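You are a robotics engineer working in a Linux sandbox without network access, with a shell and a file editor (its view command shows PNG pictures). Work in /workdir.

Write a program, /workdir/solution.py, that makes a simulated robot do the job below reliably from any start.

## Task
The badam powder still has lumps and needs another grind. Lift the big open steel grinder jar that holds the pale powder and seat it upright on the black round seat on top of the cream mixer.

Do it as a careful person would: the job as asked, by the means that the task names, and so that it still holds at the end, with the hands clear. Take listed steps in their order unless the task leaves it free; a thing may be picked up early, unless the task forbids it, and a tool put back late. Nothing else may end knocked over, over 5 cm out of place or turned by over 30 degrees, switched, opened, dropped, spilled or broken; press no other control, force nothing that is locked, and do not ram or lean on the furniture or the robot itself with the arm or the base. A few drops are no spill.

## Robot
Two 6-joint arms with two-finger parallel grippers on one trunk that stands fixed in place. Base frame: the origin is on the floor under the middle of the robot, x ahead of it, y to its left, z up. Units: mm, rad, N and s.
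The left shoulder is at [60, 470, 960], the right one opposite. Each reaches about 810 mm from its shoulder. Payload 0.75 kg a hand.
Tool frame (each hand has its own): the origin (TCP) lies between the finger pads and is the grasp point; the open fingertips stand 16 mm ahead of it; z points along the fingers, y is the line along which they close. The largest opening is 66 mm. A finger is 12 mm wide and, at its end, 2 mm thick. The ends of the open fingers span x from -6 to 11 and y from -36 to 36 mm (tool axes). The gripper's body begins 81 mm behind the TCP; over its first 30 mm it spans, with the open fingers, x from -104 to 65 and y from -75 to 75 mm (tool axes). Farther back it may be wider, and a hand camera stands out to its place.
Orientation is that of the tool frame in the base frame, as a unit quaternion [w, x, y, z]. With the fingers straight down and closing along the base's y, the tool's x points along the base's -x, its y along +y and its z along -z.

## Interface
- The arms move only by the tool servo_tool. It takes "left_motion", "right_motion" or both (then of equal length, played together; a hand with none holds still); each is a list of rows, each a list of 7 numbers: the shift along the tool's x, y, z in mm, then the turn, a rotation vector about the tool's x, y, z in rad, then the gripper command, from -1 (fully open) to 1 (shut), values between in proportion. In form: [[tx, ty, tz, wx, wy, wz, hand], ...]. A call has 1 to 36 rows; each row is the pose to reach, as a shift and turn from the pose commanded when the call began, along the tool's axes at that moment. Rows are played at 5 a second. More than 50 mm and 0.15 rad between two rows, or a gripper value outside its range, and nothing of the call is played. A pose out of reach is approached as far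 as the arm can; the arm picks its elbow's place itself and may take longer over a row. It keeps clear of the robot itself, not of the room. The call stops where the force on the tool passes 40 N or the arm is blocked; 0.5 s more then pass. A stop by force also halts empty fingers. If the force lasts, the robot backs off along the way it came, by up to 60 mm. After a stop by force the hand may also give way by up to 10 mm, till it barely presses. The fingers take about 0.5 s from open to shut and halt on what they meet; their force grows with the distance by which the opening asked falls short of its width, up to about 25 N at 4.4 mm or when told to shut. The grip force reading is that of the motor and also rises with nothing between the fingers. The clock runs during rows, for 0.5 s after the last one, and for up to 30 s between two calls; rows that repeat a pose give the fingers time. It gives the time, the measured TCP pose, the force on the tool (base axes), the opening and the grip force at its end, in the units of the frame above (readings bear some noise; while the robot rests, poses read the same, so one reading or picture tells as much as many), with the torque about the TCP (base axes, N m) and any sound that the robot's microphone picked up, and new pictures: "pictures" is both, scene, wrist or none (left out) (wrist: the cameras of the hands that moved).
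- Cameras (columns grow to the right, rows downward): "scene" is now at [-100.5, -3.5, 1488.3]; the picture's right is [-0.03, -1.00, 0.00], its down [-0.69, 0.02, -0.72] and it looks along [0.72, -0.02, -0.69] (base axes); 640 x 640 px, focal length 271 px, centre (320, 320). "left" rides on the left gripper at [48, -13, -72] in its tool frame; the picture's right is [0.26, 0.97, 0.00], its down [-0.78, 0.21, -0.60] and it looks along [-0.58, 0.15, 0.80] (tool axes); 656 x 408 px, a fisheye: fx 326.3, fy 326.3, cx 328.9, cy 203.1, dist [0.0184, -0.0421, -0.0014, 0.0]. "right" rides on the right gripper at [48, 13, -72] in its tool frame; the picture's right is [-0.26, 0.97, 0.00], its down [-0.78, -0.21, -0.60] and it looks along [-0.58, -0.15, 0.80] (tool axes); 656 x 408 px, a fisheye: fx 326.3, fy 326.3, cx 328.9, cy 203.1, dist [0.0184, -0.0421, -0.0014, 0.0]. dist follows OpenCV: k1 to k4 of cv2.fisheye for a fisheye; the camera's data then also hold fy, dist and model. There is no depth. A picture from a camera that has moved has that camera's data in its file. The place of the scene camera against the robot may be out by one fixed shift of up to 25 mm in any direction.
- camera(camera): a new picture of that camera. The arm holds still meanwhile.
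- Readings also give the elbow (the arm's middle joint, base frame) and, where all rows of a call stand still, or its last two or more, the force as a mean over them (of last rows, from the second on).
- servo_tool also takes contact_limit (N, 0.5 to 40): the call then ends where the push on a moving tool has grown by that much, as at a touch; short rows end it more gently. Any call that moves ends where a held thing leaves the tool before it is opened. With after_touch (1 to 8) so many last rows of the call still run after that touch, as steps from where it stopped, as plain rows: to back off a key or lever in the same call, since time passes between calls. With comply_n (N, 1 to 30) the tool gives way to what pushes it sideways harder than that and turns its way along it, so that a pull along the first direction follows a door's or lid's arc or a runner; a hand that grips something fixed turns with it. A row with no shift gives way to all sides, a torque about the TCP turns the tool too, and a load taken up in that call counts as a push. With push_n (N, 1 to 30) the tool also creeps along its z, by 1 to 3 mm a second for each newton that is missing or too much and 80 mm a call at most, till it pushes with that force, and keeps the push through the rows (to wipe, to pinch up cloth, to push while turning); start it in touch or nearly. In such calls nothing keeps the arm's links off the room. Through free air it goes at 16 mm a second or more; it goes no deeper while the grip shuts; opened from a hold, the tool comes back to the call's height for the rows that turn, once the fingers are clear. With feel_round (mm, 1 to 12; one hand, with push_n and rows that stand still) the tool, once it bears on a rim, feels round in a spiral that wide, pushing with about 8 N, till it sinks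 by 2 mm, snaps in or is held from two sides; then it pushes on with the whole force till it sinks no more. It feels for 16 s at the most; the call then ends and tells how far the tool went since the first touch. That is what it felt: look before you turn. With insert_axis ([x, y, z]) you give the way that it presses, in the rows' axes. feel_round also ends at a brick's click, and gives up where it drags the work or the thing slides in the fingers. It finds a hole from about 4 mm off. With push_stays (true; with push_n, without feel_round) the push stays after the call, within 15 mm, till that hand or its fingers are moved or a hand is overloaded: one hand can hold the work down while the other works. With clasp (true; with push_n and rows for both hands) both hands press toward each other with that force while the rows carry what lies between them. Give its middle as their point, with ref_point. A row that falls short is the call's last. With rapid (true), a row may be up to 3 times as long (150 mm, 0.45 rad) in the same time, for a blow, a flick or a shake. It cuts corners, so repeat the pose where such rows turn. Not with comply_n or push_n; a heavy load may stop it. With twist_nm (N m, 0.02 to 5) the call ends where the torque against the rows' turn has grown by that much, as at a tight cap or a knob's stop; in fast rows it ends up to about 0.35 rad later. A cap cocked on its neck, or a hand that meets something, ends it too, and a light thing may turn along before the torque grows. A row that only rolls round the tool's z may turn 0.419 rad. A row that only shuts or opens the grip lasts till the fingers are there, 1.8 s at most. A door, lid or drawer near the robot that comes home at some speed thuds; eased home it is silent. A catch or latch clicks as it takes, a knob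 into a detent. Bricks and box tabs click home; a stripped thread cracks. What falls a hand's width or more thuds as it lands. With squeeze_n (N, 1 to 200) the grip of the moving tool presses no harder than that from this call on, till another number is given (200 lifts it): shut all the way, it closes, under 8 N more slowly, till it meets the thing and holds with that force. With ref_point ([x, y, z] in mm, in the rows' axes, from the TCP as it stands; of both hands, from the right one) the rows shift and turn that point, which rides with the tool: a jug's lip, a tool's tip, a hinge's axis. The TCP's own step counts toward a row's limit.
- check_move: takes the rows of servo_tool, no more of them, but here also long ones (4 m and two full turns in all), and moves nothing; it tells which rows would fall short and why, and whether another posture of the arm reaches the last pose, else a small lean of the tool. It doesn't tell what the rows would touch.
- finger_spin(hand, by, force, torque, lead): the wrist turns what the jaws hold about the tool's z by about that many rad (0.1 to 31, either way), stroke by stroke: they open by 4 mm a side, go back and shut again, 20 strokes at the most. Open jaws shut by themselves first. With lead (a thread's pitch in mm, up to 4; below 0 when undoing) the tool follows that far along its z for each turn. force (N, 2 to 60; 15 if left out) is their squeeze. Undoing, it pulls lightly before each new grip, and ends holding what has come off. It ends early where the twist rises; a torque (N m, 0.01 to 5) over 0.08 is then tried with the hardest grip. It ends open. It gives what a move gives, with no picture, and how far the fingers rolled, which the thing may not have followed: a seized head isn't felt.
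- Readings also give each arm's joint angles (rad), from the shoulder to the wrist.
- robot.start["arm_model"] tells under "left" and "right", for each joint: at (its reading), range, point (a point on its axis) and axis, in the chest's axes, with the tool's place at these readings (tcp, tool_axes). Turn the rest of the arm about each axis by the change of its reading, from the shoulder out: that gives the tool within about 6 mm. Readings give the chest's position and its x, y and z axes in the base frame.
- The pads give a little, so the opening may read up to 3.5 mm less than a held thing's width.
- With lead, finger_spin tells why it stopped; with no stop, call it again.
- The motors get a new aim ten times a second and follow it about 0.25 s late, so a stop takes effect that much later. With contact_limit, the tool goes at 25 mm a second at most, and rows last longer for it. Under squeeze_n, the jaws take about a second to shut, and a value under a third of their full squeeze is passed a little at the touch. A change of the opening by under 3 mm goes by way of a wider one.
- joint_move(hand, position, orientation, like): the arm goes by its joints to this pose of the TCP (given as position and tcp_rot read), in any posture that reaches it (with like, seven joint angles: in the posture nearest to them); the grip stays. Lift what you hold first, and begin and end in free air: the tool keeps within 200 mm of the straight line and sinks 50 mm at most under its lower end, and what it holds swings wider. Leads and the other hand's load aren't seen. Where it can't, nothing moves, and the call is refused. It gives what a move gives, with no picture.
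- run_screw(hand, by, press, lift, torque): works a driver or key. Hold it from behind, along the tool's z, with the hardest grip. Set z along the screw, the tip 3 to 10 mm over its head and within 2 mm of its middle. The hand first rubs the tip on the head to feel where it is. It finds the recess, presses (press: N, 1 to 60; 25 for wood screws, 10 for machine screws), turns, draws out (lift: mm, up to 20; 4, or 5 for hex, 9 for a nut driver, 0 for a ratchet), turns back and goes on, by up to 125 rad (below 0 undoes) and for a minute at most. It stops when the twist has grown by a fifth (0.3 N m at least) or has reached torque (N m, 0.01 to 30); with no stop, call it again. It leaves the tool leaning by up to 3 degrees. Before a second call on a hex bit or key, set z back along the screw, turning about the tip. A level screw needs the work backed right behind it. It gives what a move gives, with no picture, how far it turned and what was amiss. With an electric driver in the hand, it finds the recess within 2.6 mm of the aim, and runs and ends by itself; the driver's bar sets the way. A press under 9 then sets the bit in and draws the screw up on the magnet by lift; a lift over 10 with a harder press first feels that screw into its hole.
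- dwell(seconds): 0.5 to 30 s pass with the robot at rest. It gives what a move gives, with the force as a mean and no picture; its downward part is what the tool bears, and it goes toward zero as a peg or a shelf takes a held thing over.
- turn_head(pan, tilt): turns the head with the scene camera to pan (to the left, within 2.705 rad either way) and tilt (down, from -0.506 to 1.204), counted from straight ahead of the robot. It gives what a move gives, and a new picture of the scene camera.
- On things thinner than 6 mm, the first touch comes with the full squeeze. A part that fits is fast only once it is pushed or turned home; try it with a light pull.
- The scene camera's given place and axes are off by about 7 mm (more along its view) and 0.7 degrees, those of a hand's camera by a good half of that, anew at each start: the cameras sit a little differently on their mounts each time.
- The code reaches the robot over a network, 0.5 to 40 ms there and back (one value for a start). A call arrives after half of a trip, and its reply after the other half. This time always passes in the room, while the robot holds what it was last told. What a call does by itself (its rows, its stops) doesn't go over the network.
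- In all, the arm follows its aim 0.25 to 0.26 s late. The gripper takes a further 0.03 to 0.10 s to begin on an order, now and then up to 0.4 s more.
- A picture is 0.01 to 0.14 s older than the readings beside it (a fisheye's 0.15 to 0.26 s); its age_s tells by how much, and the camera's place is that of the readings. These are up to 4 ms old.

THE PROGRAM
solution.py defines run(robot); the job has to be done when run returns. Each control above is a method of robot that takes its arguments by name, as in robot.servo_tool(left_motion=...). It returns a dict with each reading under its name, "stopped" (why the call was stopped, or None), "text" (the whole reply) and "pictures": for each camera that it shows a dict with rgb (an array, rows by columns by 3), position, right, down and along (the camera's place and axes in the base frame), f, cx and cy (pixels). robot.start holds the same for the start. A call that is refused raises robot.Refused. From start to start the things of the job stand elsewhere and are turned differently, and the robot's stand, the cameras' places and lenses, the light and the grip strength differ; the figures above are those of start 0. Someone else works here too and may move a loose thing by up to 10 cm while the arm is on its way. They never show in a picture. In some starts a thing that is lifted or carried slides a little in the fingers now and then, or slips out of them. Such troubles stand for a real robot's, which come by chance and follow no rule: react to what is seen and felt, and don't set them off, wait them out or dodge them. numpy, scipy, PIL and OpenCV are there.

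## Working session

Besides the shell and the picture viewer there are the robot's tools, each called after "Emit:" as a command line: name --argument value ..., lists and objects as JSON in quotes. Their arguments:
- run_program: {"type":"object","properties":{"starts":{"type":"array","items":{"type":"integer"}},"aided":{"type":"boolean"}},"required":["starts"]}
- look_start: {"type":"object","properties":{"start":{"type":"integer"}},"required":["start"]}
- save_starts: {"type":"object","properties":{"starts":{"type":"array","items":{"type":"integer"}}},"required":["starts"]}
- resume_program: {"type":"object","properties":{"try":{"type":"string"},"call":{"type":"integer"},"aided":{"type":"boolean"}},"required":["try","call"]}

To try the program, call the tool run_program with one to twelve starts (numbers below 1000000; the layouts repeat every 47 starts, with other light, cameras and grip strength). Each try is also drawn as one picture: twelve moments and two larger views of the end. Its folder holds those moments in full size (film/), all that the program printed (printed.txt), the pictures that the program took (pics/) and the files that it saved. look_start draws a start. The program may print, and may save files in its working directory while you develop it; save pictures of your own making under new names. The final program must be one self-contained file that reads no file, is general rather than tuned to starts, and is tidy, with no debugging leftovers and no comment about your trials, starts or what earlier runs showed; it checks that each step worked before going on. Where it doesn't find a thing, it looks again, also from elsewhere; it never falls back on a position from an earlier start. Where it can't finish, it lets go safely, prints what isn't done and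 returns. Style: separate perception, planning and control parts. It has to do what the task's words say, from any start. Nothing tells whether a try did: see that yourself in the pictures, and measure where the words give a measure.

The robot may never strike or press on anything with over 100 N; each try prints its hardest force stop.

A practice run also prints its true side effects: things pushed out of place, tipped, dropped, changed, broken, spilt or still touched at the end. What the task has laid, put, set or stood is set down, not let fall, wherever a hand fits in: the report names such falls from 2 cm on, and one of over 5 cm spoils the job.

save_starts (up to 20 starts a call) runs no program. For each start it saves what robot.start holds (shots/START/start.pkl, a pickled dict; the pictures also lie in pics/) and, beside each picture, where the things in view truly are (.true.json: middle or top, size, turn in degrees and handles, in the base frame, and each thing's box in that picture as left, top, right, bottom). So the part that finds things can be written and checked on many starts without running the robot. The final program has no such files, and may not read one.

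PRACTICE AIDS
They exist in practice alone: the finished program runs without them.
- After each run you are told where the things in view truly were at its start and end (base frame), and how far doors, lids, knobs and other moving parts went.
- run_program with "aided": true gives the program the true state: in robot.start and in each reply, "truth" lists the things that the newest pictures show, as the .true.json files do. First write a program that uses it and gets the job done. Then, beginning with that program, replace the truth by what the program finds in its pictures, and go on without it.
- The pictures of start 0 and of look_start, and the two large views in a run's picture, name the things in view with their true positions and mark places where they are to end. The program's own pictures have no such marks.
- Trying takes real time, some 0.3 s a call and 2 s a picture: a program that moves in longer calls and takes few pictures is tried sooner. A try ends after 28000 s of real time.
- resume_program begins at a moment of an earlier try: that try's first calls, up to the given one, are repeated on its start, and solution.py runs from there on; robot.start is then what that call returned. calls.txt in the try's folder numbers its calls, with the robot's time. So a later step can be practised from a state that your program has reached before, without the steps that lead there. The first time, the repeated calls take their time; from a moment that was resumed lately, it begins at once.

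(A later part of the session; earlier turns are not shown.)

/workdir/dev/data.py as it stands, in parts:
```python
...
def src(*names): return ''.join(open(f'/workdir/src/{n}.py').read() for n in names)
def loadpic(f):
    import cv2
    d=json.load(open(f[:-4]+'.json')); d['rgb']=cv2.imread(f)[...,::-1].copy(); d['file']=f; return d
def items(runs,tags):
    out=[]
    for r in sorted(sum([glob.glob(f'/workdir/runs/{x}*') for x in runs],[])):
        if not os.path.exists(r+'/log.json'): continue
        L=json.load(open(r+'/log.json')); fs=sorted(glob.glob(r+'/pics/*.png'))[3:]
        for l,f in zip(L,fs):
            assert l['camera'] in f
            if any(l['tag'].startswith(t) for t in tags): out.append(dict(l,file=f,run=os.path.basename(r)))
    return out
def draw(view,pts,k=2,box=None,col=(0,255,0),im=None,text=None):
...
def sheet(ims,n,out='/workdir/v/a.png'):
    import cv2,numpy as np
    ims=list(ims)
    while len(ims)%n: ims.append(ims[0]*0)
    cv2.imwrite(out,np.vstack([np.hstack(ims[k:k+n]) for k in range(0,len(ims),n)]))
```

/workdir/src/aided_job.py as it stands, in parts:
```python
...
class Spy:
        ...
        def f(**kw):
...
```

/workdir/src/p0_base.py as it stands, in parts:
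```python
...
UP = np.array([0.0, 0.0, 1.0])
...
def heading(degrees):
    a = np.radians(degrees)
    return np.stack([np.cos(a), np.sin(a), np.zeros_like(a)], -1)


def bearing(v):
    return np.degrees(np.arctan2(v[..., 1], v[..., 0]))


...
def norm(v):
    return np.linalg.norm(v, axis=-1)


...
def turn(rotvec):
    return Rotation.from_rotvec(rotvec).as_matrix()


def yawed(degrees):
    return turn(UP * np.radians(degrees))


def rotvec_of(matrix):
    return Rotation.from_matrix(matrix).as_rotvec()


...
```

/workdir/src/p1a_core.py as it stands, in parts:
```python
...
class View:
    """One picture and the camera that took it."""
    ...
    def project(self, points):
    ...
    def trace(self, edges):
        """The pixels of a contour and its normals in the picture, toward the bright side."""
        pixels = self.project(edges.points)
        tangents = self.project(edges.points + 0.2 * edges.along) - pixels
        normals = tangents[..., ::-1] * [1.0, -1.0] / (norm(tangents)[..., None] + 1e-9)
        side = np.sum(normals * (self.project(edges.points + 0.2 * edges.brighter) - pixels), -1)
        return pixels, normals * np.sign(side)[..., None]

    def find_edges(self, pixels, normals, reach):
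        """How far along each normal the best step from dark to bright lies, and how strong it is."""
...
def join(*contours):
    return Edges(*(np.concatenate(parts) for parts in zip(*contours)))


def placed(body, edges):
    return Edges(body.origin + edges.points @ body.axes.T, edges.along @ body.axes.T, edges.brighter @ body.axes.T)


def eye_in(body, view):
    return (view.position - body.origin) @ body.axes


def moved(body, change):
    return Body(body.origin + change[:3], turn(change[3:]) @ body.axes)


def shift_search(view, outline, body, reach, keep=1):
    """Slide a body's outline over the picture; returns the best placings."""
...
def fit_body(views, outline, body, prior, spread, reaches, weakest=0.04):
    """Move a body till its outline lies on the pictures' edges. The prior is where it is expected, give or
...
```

View /workdir/v/a.png

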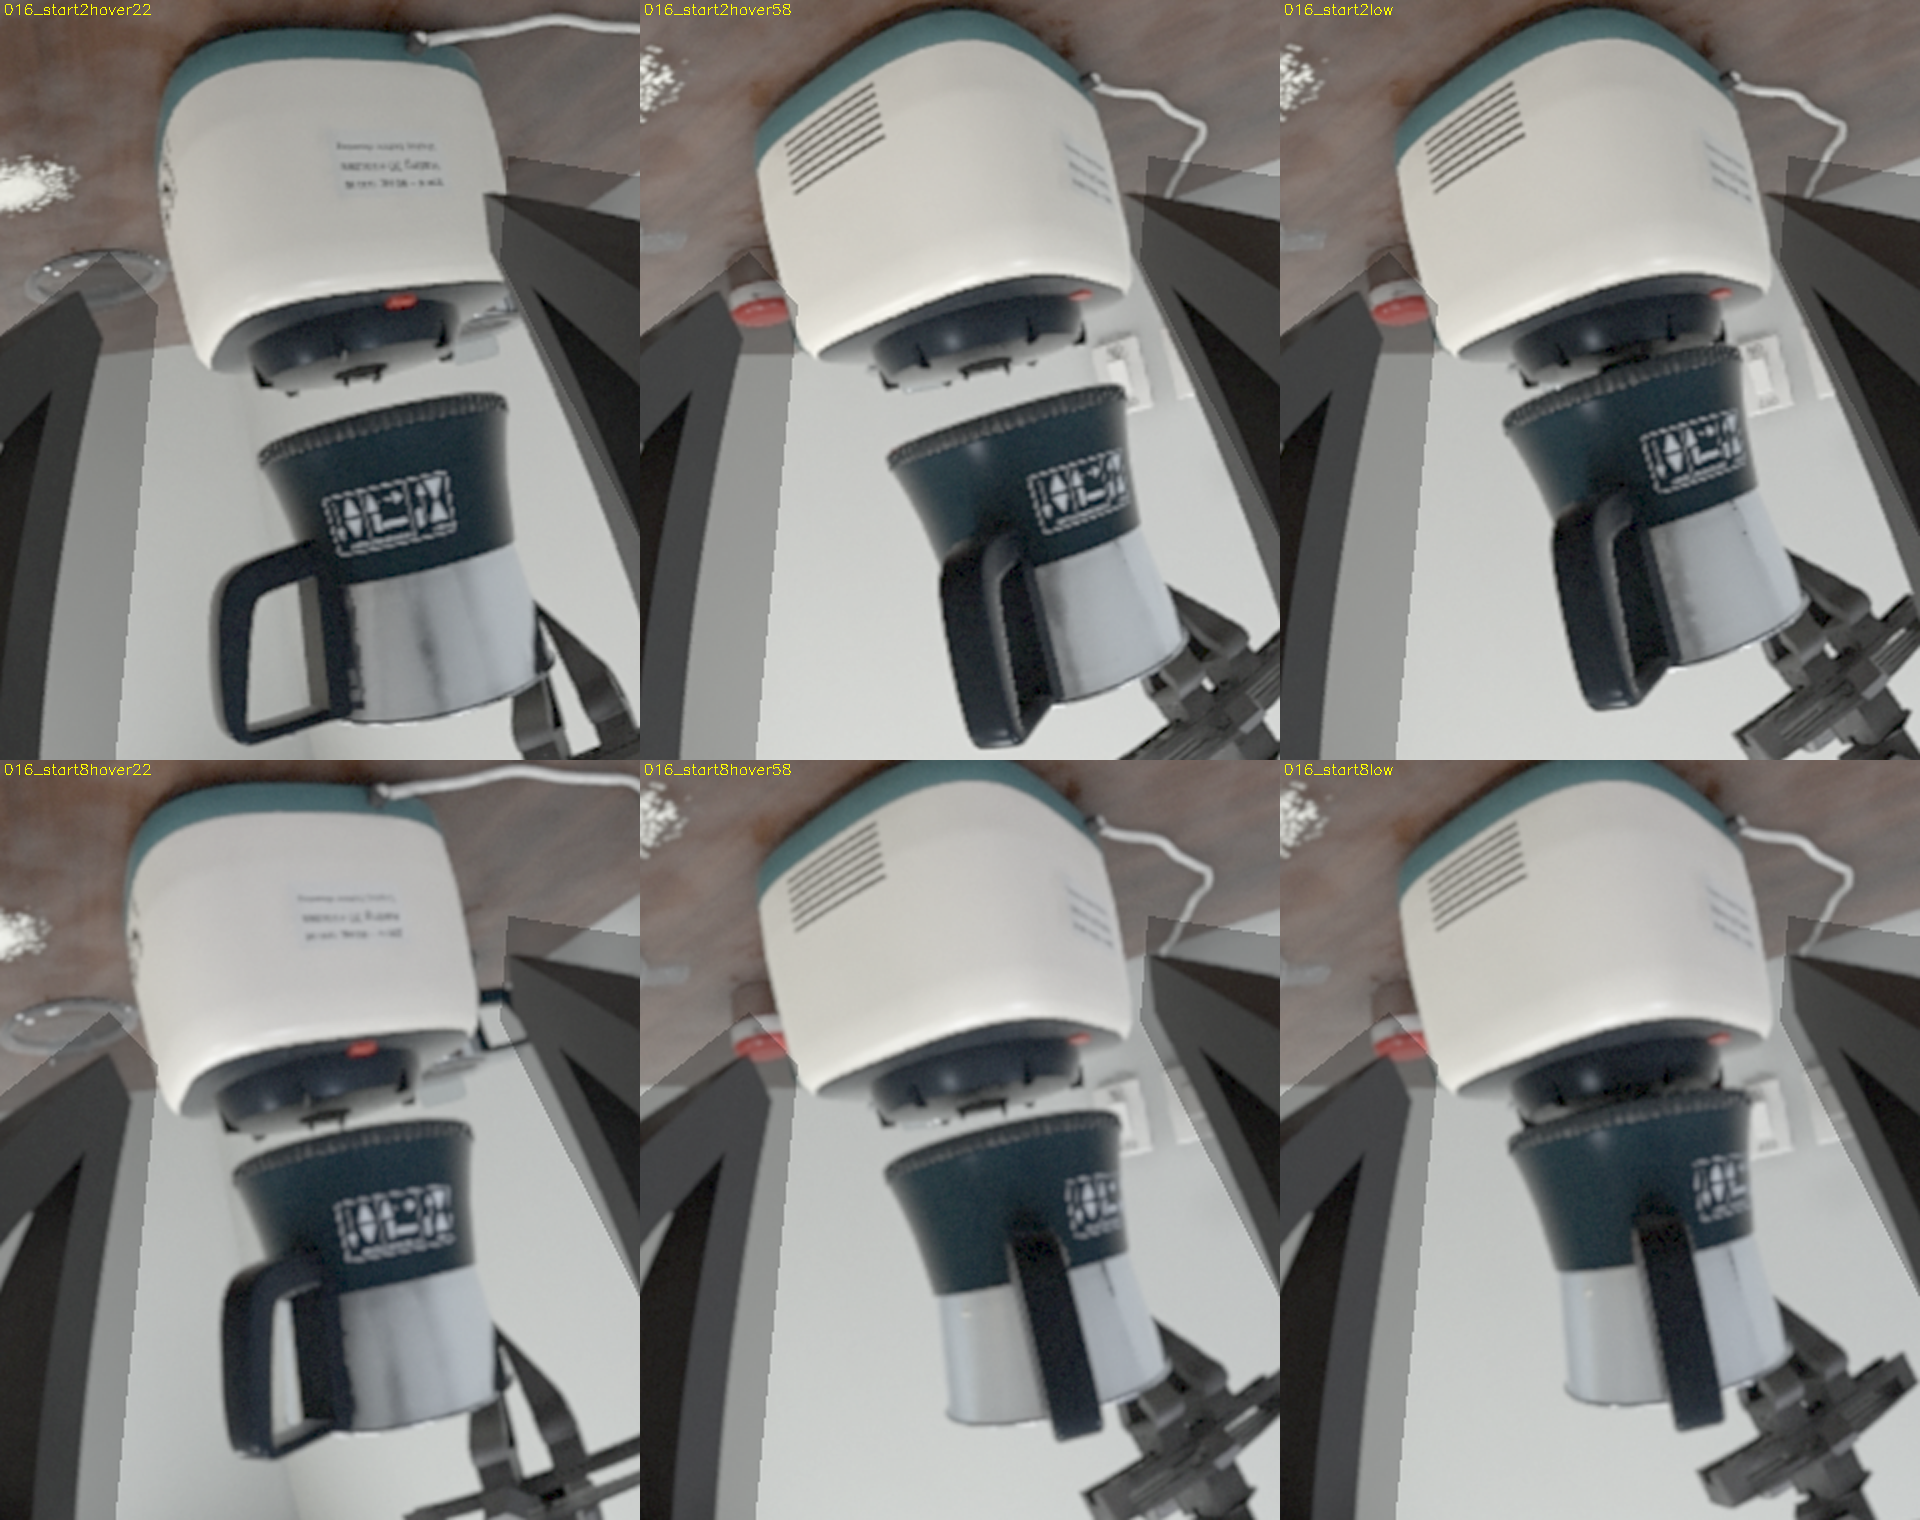

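```bash
cd /workdir; cat > src/p1b_models.py <<'E'


def ring(radius, z, angles):
    """Points of a level circle, with its tangents and outward directions."""
    out = heading(angles)
    return radius * out + z * UP, np.cross(UP, out), out


def squircle(half_x, half_y, power, z, angles):
    """Points of a level square with rounded corners, with its tangents and outward directions."""
    unit = heading(angles)
    halves = np.array([half_x, half_y, 1.0])
    unit = unit / (np.abs(unit) ** power).sum(-1, keepdims=True) ** (1.0 / power)
    out = np.sign(unit) * np.abs(unit) ** (power - 1.0) / halves
    out /= norm(out)[:, None]
    return unit * halves + z * UP, np.cross(UP, out), out


def facing(eye, points, out):
    return np.sum((eye - points) * out, -1) / norm(eye - points)


def mixer_outline(eye):
    """Origin in the middle of the seat: the teal foot's top, the black plate's near edge, the flanks."""
    angles = np.arange(0.0, 360.0, 4.0)
    contours = []
    for shape, brighter in ((MIXER_FOOT, 1.0), (MIXER_PLATE, -1.0)):
        points, along, out = squircle(*shape, angles)
        near = facing(eye, points, out) > 0.2
        contours.append(Edges(points[near], along[near], 0.0 * out[near] + brighter * UP))
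    fine = np.arange(0.0, 360.0, 0.5)
    for z in np.linspace(MIXER_WAIST[0][3], MIXER_WAIST[-1][3], 14):
        shape = [np.interp(z, [level[3] for level in MIXER_WAIST], column) for column in zip(*MIXER_WAIST)]
        points, along, out = squircle(*shape, fine)
        front = facing(eye, points, out + MIXER_SLOPE * UP) > 0.0
        flank = front != np.roll(front, 1)
        contours.append(Edges(points[flank], UP - MIXER_SLOPE * out[flank], -out[flank]))
    return join(*contours)


def skirt_outline(eye):
    """Origin in the middle of the jar's foot: the dark skirt's lower edge, upper edge and flanks."""
    toward = bearing(eye)
    contours = []
    for (radius, z), brighter in ((SKIRT_FOOT, -1.0), (SKIRT_TOP, 1.0)):
        points, along, out = ring(radius, z, toward + np.arange(-72.0, 73.0, 4.0))
        contours.append(Edges(points, along, 0.0 * out + brighter * UP))
    radii, heights = np.array(SKIRT_FLANK).T
    for z in np.linspace(heights[0], heights[-1], 16):
        radius = np.interp(z, heights, radii)
        slope = np.interp(z, (heights[1:] + heights[:-1]) / 2.0, -np.diff(radii) / np.diff(heights))
        aside = np.degrees(np.arccos(np.clip((radius - slope * (eye[2] - z)) / norm(eye[:2]), -1.0, 1.0)))
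        points, along, out = ring(radius, z, toward + np.array([-aside, aside]))
        contours.append(Edges(points, UP - slope * out, out))
    return join(*contours)
E
cat >> dev/data.py <<'E'
def jarbody(it):
    import numpy as np
    from scipy.spatial.transform import Rotation
    T=it['T']; t=T['big grinder jar']; c=np.array(t['centre']); A=[[86,0,29]]; B=[np.array(t['handles'][0])-c]
    if it['pin']: A.append([64,0,70]); B.append(np.array(T['big grinder jar lid pin']['centre'])-c)
    else: A.append([0,0,10]); B.append([0,0,10])
    R=Rotation.align_vectors(B,A)[0].as_matrix()
    return c-R@[26.5,0,73],R
def seat(it):
    import numpy as np
    c=it['T']['mixer grinder']['centre']; return np.array([c[0]-2,c[1],910.])
E
cat > dev/c3.py <<'E'
from data import *
exec(src('p0_base','p1a_core','p1b_models'))
np.set_printoptions(precision=2,suppress=True,linewidth=200)
MIXER_FOOT=(95,97,4,-130); MIXER_PLATE=(82,82,4,0); MIXER_WAIST=[(95,97,4,-115),(92,94,4,-75),(88,90,4,-35)]; MIXER_SLOPE=0.09
SKIRT_FOOT=(70,0); SKIRT_TOP=(57,68); SKIRT_FLANK=[(67,10),(62,25),(59,42),(57,60)]
its=[i for i in items(['015','016'],['hover22','hover58']) ]
ims=[]
for it in its:
    v=View(loadpic(it['file']),it['camera']); B=Body(seat(it),np.eye(3))
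    res=[fit_body([v],mixer_outline,b,b,np.array([30,30,30,4,4,4.]),(8,5,3,2,2)) for b in shift_search(v,mixer_outline,B,40,3)]
    b,sc=max(res,key=lambda r:r[1])
    o,R=jarbody(it); J=Body(b.origin+b.axes@(o-B.origin),b.axes@R)
    print(it['run'],it['tag'],it['pin'],b.origin-B.origin,np.degrees(rotvec_of(b.axes)),round(sc,2),o-B.origin,it['T']['big grinder jar']['tilt'],np.degrees(np.arccos(R[2,2])).round(1), it['T']['mixer grinder']['yaw'])
    pts=np.r_[v.project(placed(b,mixer_outline(eye_in(b,v))).points),v.project(placed(J,skirt_outline(eye_in(J,v))).points)]
    ims.append(draw(v,pts,k=2,box=(190,10,480,340),text=it['run']+it['tag']))
sheet(ims[:6],3)
E
python dev/c3.py
```

```text
016_start1 hover22 False [ 0.1   7.86 -6.07] [ 1.24 -3.79  2.33] 0.72 [-2.62  0.05 55.99] 6 3.9 90.0
016_start1 hover58 False [15.69  5.29 20.29] [ 2.11 -1.62 -1.79] 0.65 [-3.18 -0.65 55.73] 6 3.5 90.0
016_start17 hover22 True [ -7.29 -12.64  -6.3 ] [-2.13 -0.09  0.69] 0.69 [-2.6   6.93 53.51] 4 3.7 90.0
016_start17 hover58 True [ 6.05  6.4  -1.57] [-2.19  0.18  0.7 ] 0.62 [-2.37  7.31 53.43] 4 4.0 90.0
016_start2 hover22 False [10.56 13.12 14.57] [-1.01 -1.66 -1.21] 0.64 [-6.34  6.3  54.98] 5 2.0 90.0
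016_start2 hover58 False [6.01 9.5  8.59] [ 1.18 -1.41  0.27] 0.62 [-6.51  5.57 54.69] 5 1.4 90.0
016_start8 hover22 False [-2.76 -6.79  2.27] [-0.62 -0.04 -1.04] 0.72 [-2.33 13.25 44.71] 5 5.2 90.0
016_start8 hover58 False [ 2.98  9.2  -4.8 ] [0.29 0.87 0.6 ] 0.69 [-2.33 13.25 44.71] 5 5.2 90.0
016_start9 hover22 False [20.17 -4.75 -7.68] [-3.03 -0.15 -0.9 ] 0.72 [-6.68 -0.25 48.66] 4 1.4 90.0
016_start9 hover58 False [-3.47 -7.62 -9.7 ] [-1.36  0.4   0.19] 0.63 [-7.   -1.   49.96] 4 2.0 90.0
```

View /workdir/v/a.png

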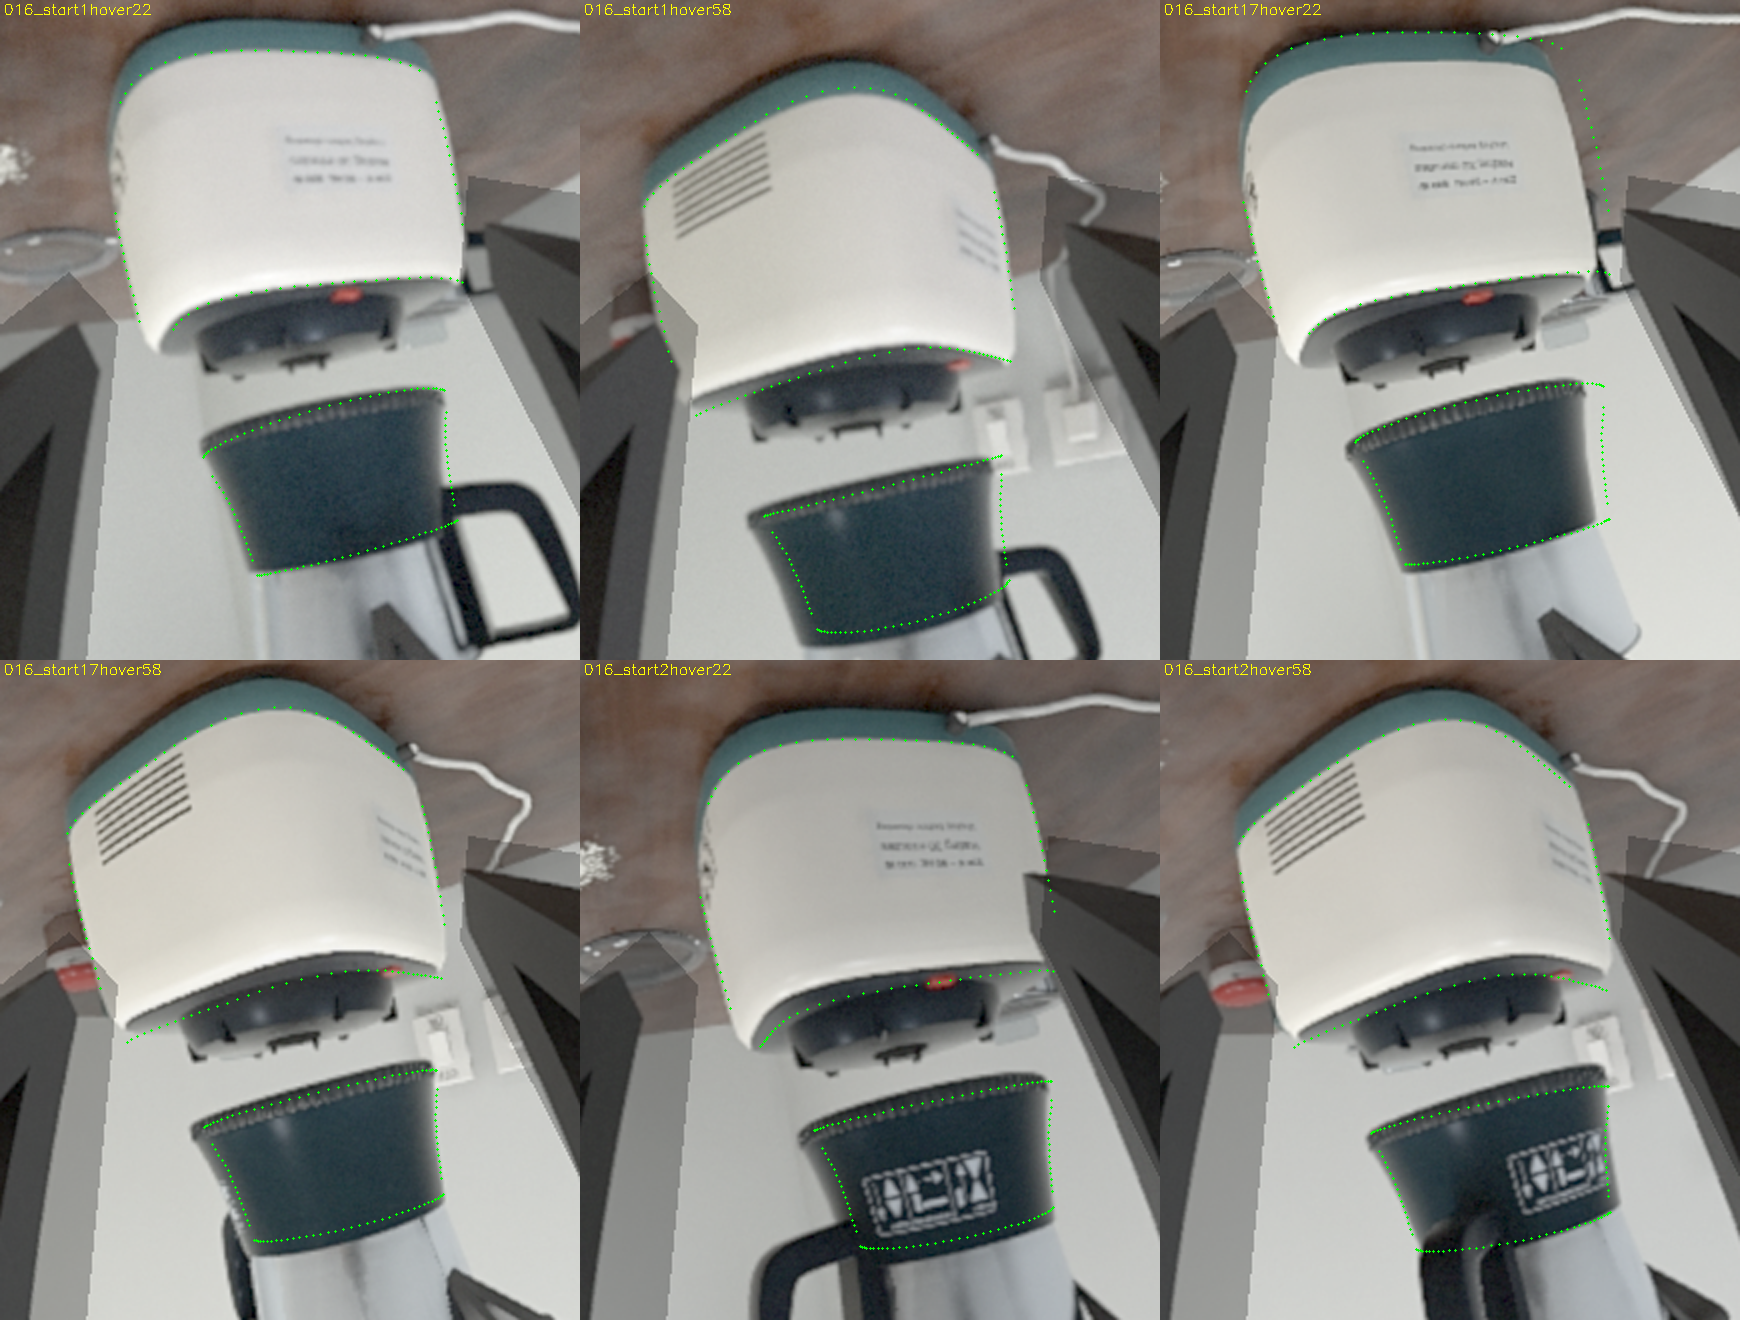

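```bash
cd /workdir; cat > dev/c4.py <<'E'
from data import *
exec(src('p0_base','p1a_core','p1b_models'))
np.set_printoptions(precision=2,suppress=True,linewidth=200)
MIXER_SLOPE=0.07
def setp(x):
    global MIXER_FOOT,MIXER_PLATE,MIXER_WAIST,SKIRT_FOOT,SKIRT_TOP,SKIRT_FLANK
    MIXER_FOOT=(x[0],x[1],x[2],x[3]); MIXER_PLATE=(x[4],x[5],x[2],x[6]); MIXER_WAIST=[(x[7],x[7]+x[1]-x[0],x[2],-115),(x[8],x[8]+x[1]-x[0],x[2],-75),(x[9],x[9]+x[1]-x[0],x[2],-35)]
    SKIRT_FOOT=(x[10],x[11]); SKIRT_TOP=(x[12],x[13]); SKIRT_FLANK=[(x[14],10),(x[15],25),(x[16],42),(x[17],60)]
x=np.array([95,97,4,-125,82,82,0,95,92,88,70,0,57,68,67,62,59,57,0,0.]); x0=x.copy(); sx=np.array([5,5,1,8,5,5,3,5,5,5,1,2,4,6,4,4,4,4,3,3.])
setp(x)
its=items(['015','016'],['hover22','hover58','low','end']); its=[i for i in its if i['camera']=='right' and i['fresh']]
P=[]
for it in its:
    v=View(loadpic(it['file']),it['camera']); B=Body(seat(it),np.eye(3))
    res=[fit_body([v],mixer_outline,b,b,np.array([30,30,30,4,4,4.]),(8,5,3,2,2)) for b in shift_search(v,mixer_outline,B,40,4)]
    b,sc=max(res,key=lambda r:r[1]); o,R=jarbody(it)
    if it['tag']=='end': 
        t=it['T']['big grinder jar']; R=yawed(t['yaw']); o=np.array(t['centre'])-R@[26.5,0,73]
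    P.append(dict(it=it,v=v,b=b,B=B,rel=Body(o-B.origin,R),dj=np.zeros(6),sj=np.r_[[.6,.6,.6],np.radians([.3]*3 if it['tag']=='end' else [1]*3 if it['pin'] else [4]*3)],cj=R@[26.5,0,73]))
def bodies(p,x,d):
    b=moved(p['b'],d[:6]); e=p['dj']+d[6:]; Q=turn(e[3:]); r=Body(p['rel'].origin+p['cj']-Q@p['cj']+e[:3],Q@p['rel'].axes)
    return Body(b.origin+b.axes@[x[18],x[19],0],b.axes),Body(b.origin+b.axes@r.origin,b.axes@r.axes)
def traces(p,x,d):
    setp(x); m,j=bodies(p,x,d); v=p['v']
    return [v.trace(placed(b,f(eye_in(b,v)))) for b,f in ((m,mixer_outline),(j,skirt_outline))]
def resid(p,x,d,obs):
    out=[]
    for (px,n),(q,qn) in zip(traces(p,x,d),obs):
        i=np.argmin(norm(q[:,None]-px[None])+10*norm(qn[:,None]-n[None]),1); out.append(np.sum((q-px[i])*n[i],-1))
    return np.concatenate(out)
for reach in (8,8,6,5,4,3,2,2,2):
    N=len(x); H=np.diag(1/sx**2); g=(x0-x)/sx**2; keep=[]; allr=[]
    for p in P:
        obs=[];W=[]
        for px,n in traces(p,x,np.zeros(12)):
            miss,st=p['v'].find_edges(px,n,reach); obs.append((px+miss[:,None]*n,n)); W.append(np.clip(st/0.04-1,0,1))
        W=np.concatenate(W); r=resid(p,x,np.zeros(12),obs); sc=max(.4,reach/3); w=W/(1+(r/sc)**2)**2/(2*sc)**2
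        Jx=np.stack([(r-resid(p,x+np.eye(N)[k]*.05,np.zeros(12),obs))/.05 for k in range(N)],1)
        st=np.array([.1]*3+[.001]*3+[.1]*3+[.001]*3); Jd=np.stack([(r-resid(p,x,np.eye(12)[k]*st[k],obs))/st[k] for k in range(12)],1)
        Jx=np.clip(Jx,-30,30)
        pr=np.r_[[1/25**2]*3,[1/np.radians(3)**2]*3,1/p['sj']**2]; to=np.r_[p['B'].origin-p['b'].origin,-rotvec_of(p['b'].axes),-p['dj']]
        A=(Jd.T*w)@Jd+np.diag(pr); C=(Jd.T*w)@Jx; bb=(Jd.T*w)@r+pr*to
        H+=(Jx.T*w)@Jx-C.T@np.linalg.solve(A,C); g+=(Jx.T*w)@r-C.T@np.linalg.solve(A,bb); keep.append((A,C,bb)); p['met']=np.mean((abs(r)<1)&(W>0)); allr.append(r[W>0])
    dx=np.linalg.solve(H,g); x=x+dx
    for p,(A,C,bb) in zip(P,keep):
        d=np.linalg.solve(A,bb-C@dx); p['b']=moved(p['b'],d[:6]); p['dj']=p['dj']+d[6:]
    print(reach,x,np.median(abs(np.concatenate(allr))).round(2),flush=True)
print(np.sqrt(np.diag(np.linalg.inv(H))))
ims=[]
for p in P:
    print(p['it']['run'],p['it']['tag'],round(p['met'],2),p['b'].origin-p['B'].origin,np.degrees(rotvec_of(p['b'].axes)),p['dj'][:3],np.degrees(p['dj'][3:]))
    ims.append(draw(p['v'],np.concatenate([t[0] for t in traces(p,x,np.zeros(12))]),k=1.5,box=(190,10,480,340),text=p['it']['run']+p['it']['tag']))
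sheet(ims[:12],4)
E
time python dev/c4.py
```

```text
Traceback (most recent call last):
  File "/workdir/dev/c4.py", line 16, in <module>
    b,sc=max(res,key=lambda r:r[1]); o,R=jarbody(it)
                                         ~~~~~~~^^^^
  File "/workdir/dev/data.py", line 34, in jarbody
    if it['pin']: A.append([64,0,70]); B.append(np.array(T['big grinder jar lid pin']['centre'])-c)
       ~~^^^^^^^
KeyError: 'pin'

real	0m0.539s
user	0m0.662s
sys	0m0.044s
```

View /workdir/v/a.png

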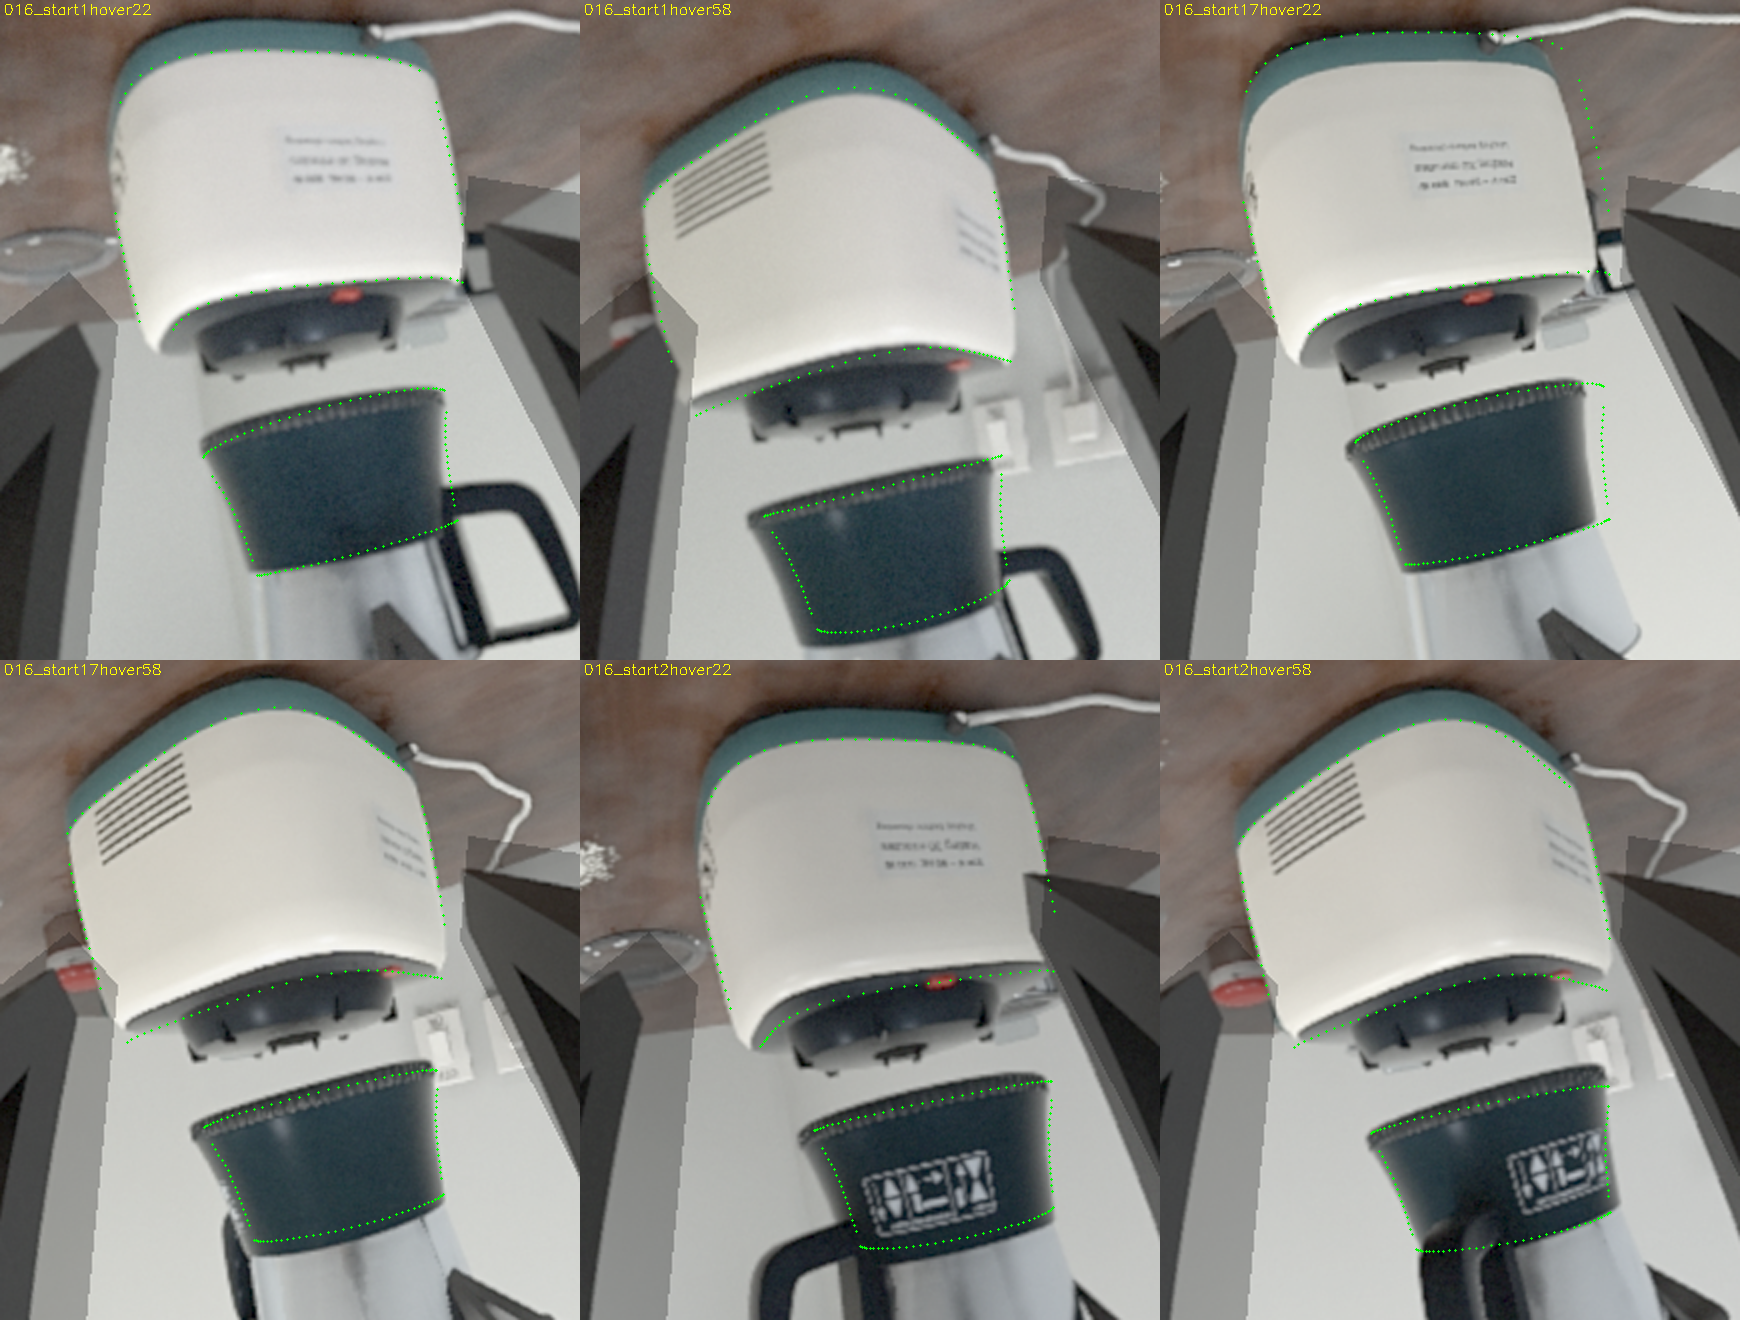

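```bash
cd /workdir; sed -i "s/out.append(dict(l,file=f,run=os.path.basename(r)))/out.append(dict(dict(pin=False,fresh=True),**l,file=f,run=os.path.basename(r)))/" dev/data.py; time python dev/c4.py
```

```text
8 [  94.93   95.37    3.63 -120.68   81.16   81.6    -0.39   95.11   92.9    88.9    69.32   -0.34   57.79   67.29   66.71   62.09   59.15   56.9     0.76    1.2 ] 1.03
8 [  95.13   95.1     3.55 -119.6    81.23   81.4    -0.58   95.16   93.28   89.24   69.15   -0.54   56.74   68.31   67.16   62.76   59.54   57.31    0.52    1.37] 0.55
6 [  95.45   95.37    3.51 -119.85   81.41   81.63   -1.06   95.37   93.64   89.58   69.04   -0.5    56.7    69.6    67.63   63.27   59.82   57.67    0.38    1.28] 0.4
5 [  95.57   95.53    3.51 -120.45   81.17   81.61   -1.61   95.56   93.86   89.84   69.     -0.38   56.83   70.84   68.09   63.71   60.2    58.1     0.12    1.  ] 0.3
4 [  95.71   95.61    3.5  -120.58   81.3    81.43   -1.79   95.69   94.01   90.02   68.84   -0.32   57.     71.38   68.25   63.89   60.36   58.3     0.2     0.74] 0.24
3 [  95.7    95.55    3.5  -120.57   81.3    81.24   -1.87   95.72   94.05   90.09   68.65   -0.31   57.22   71.71   68.36   63.98   60.44   58.42    0.26    0.56] 0.19
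2 [  95.53   95.33    3.51 -120.35   81.15   80.9    -1.9    95.56   93.92   90.     68.44   -0.27   57.56   71.95   68.42   64.02   60.46   58.46    0.28    0.39] 0.15
2 [  95.37   95.17    3.52 -120.25   81.03   80.75   -1.9    95.44   93.82   89.92   68.33   -0.26   57.65   72.15   68.41   63.99   60.43   58.45    0.24    0.32] 0.13
2 [  95.43   95.23    3.52 -120.37   81.11   80.81   -1.95   95.47   93.88   89.96   68.33   -0.3    57.72   72.29   68.44   64.02   60.44   58.47    0.3     0.35] 0.13
[0.71 0.72 0.04 1.73 0.92 0.94 1.47 0.6  0.58 0.58 0.51 1.45 1.37 1.54 0.62 0.56 0.45 0.43 0.73 0.85]
015_start18 low 0.46 [ -6.96 -15.98   6.56] [-0.34  3.16  0.42] [ 0.1  -0.13 -0.26] [ 1.31 -2.22 -3.38]
015_start18 end 0.43 [ -8.66 -17.1    7.85] [-0.01  2.58  0.63] [ 0.01  0.   -0.06] [ 0.03  0.   -0.  ]
015_start4 low 0.65 [-1.13 -0.87  0.56] [ 1.02  0.59 -0.17] [-0.08 -0.02 -0.01] [-0.18 -0.16  0.61]
015_start4 end 0.63 [-0.64 -0.15 -0.18] [ 0.74  0.52 -0.13] [-0.08 -0.01 -0.08] [ 0.   -0.03  0.  ]
016_start1 hover22 0.7 [ -2.43   5.42 -12.32] [0.53 2.14 1.17] [-0.04  0.09 -0.07] [ 1.12 -2.53  0.72]
016_start1 hover58 0.75 [13.72 -5.88 18.33] [ 2.87  0.82 -1.73] [-0.1   0.11  0.05] [ 2.17 -2.83  0.12]
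016_start1 low 0.66 [14.16 -5.74 17.98] [ 2.74  0.96 -1.66] [0.01 0.07 0.06] [ 1.28 -1.75  1.16]
016_start1 end 0.74 [14.38 -5.65 17.9 ] [ 2.75  0.95 -1.6 ] [ 0.1  -0.02 -0.08] [ 0.01 -0.09  0.01]
016_start17 hover22 0.82 [  9.73 -11.83 -10.39] [-2.48  0.29  0.36] [ 0.07 -0.22 -0.04] [-1.99 -0.86  0.16]
016_start17 hover58 0.63 [ 3.83 -0.7  -7.29] [-1.08  0.27  1.11] [ 0.17 -0.03  0.13] [-0.38  0.1   0.07]
016_start17 low 0.64 [ 3.14 -1.57 -6.54] [-0.78  0.    1.  ] [-0.12  0.01 -0.11] [ 0.2  -0.37 -0.06]
016_start17 end 0.79 [ 3.32 -1.69 -6.57] [-0.71  0.03  0.99] [-0.1   0.   -0.08] [ 0.05 -0.01 -0.  ]
016_start2 hover22 0.78 [-0.95  5.86 13.42] [ 0.67 -2.62  0.58] [-0.04 -0.05 -0.11] [-1.4  -3.61  0.67]
016_start2 hover58 0.82 [1.12 4.14 1.87] [-0.14 -2.25 -0.01] [-0.03  0.09  0.35] [-1.32 -3.89  0.41]
016_start2 low 0.79 [1.21 4.2  1.91] [-0.13 -2.19  0.11] [-0.02 -0.    0.09] [-1.23 -4.3   0.27]
016_start2 end 0.8 [1.88 4.04 1.76] [-0.15 -2.15  0.1 ] [ 0.07 -0.06  0.04] [ 0.01 -0.07 -0.01]
016_start8 hover22 0.8 [11.39 -6.48  0.28] [-0.76 -0.32 -1.03] [0.08 0.04 0.21] [-1.29 -0.64 -1.  ]
016_start8 hover58 0.83 [ -0.84   4.31 -11.67] [-1.24  0.71  0.62] [0.1  0.13 0.42] [-1.34 -1.02 -0.53]
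016_start8 low 0.77 [ -0.82   4.38 -11.42] [-1.18  0.7   0.68] [0.02 0.04 0.04] [ 0.63 -0.26  0.13]
016_start8 end 0.81 [ -0.7    4.31 -11.15] [-1.1   0.67  0.57] [-0.13  0.1  -0.16] [ 0.06 -0.    0.02]
016_start9 hover22 0.78 [ 10.56  -9.66 -10.26] [-2.32  0.07  0.42] [-0.03  0.08 -0.06] [-0.31 -2.55 -0.7 ]
016_start9 hover58 0.81 [ -0.18   1.59 -10.73] [-0.8   0.44  1.15] [-0.04 -0.1  -0.07] [ 0.02 -3.1  -0.79]
016_start9 low 0.5 [ -7.85 -20.45  -6.81] [-3.43  0.44  2.15] [-0.02  0.02 -0.15] [ 2.41 -1.44 -0.46]
016_start9 end 0.82 [ -0.35   0.86 -11.01] [-0.72  0.53  1.01] [ 0.14 -0.18 -0.04] [ 0.01 -0.03  0.02]
real	0m42.338s
user	0m42.159s
sys	0m0.324s
```

```bash
cd /workdir; cat > dev/c5.py <<'E'
from data import *
exec(src('p0_base','p1a_core'))
ims=[]
for it in items(['015','016'],['survey'])[:12]:
    v=View(loadpic(it['file'])); ims.append(draw(v,[],k=1.5,box=(120,130,520,420),text=it['run']+it['tag']))
sheet(ims[::1][:9],3)
E
python dev/c5.py
```

```text
(no output)
```

View /workdir/v/a.png

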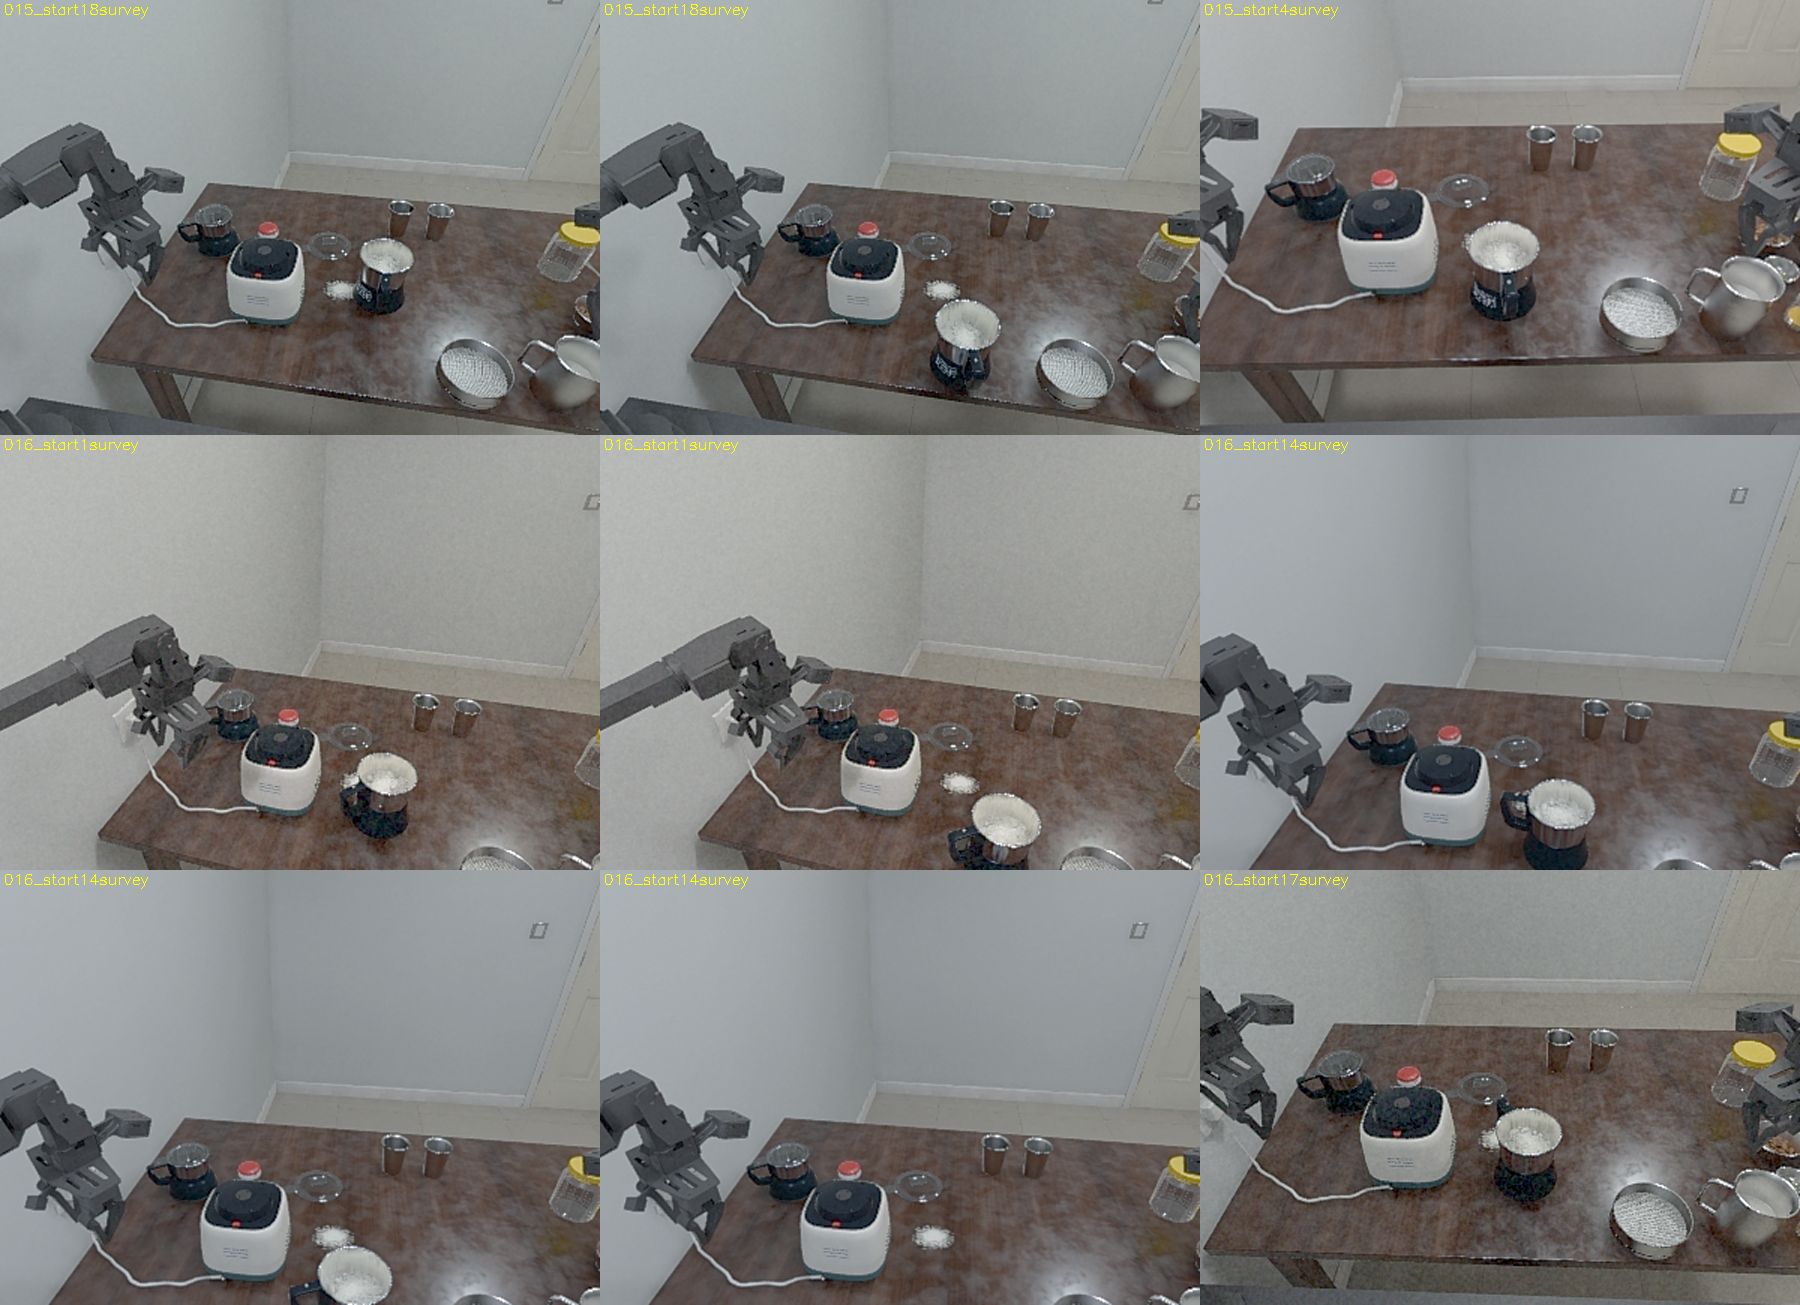

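```bash
cd /workdir; cat > dev/c6.py <<'E'
from data import *
exec(src('p0_base','p1a_core'))
ims=[]
its=items(['016_start1','016_start2','016_start8','016_start9'],['pre','straddle','held','slid','lifted'])
for it in its:
    if it['camera']=='scene' or it['run'] not in ('016_start1','016_start8'): continue
    v=View(loadpic(it['file']),it['camera']); o,R=jarbody(it)
    pts=v.project(o+(65*heading(np.arange(0,360,10.))+144.5*UP)@R.T)
    ims.append(draw(v,pts,k=0.75,text=it['run']+it['tag']+it['camera']))
sheet(ims[:16],4)
E
python dev/c6.py
```

```text
(no output)
```

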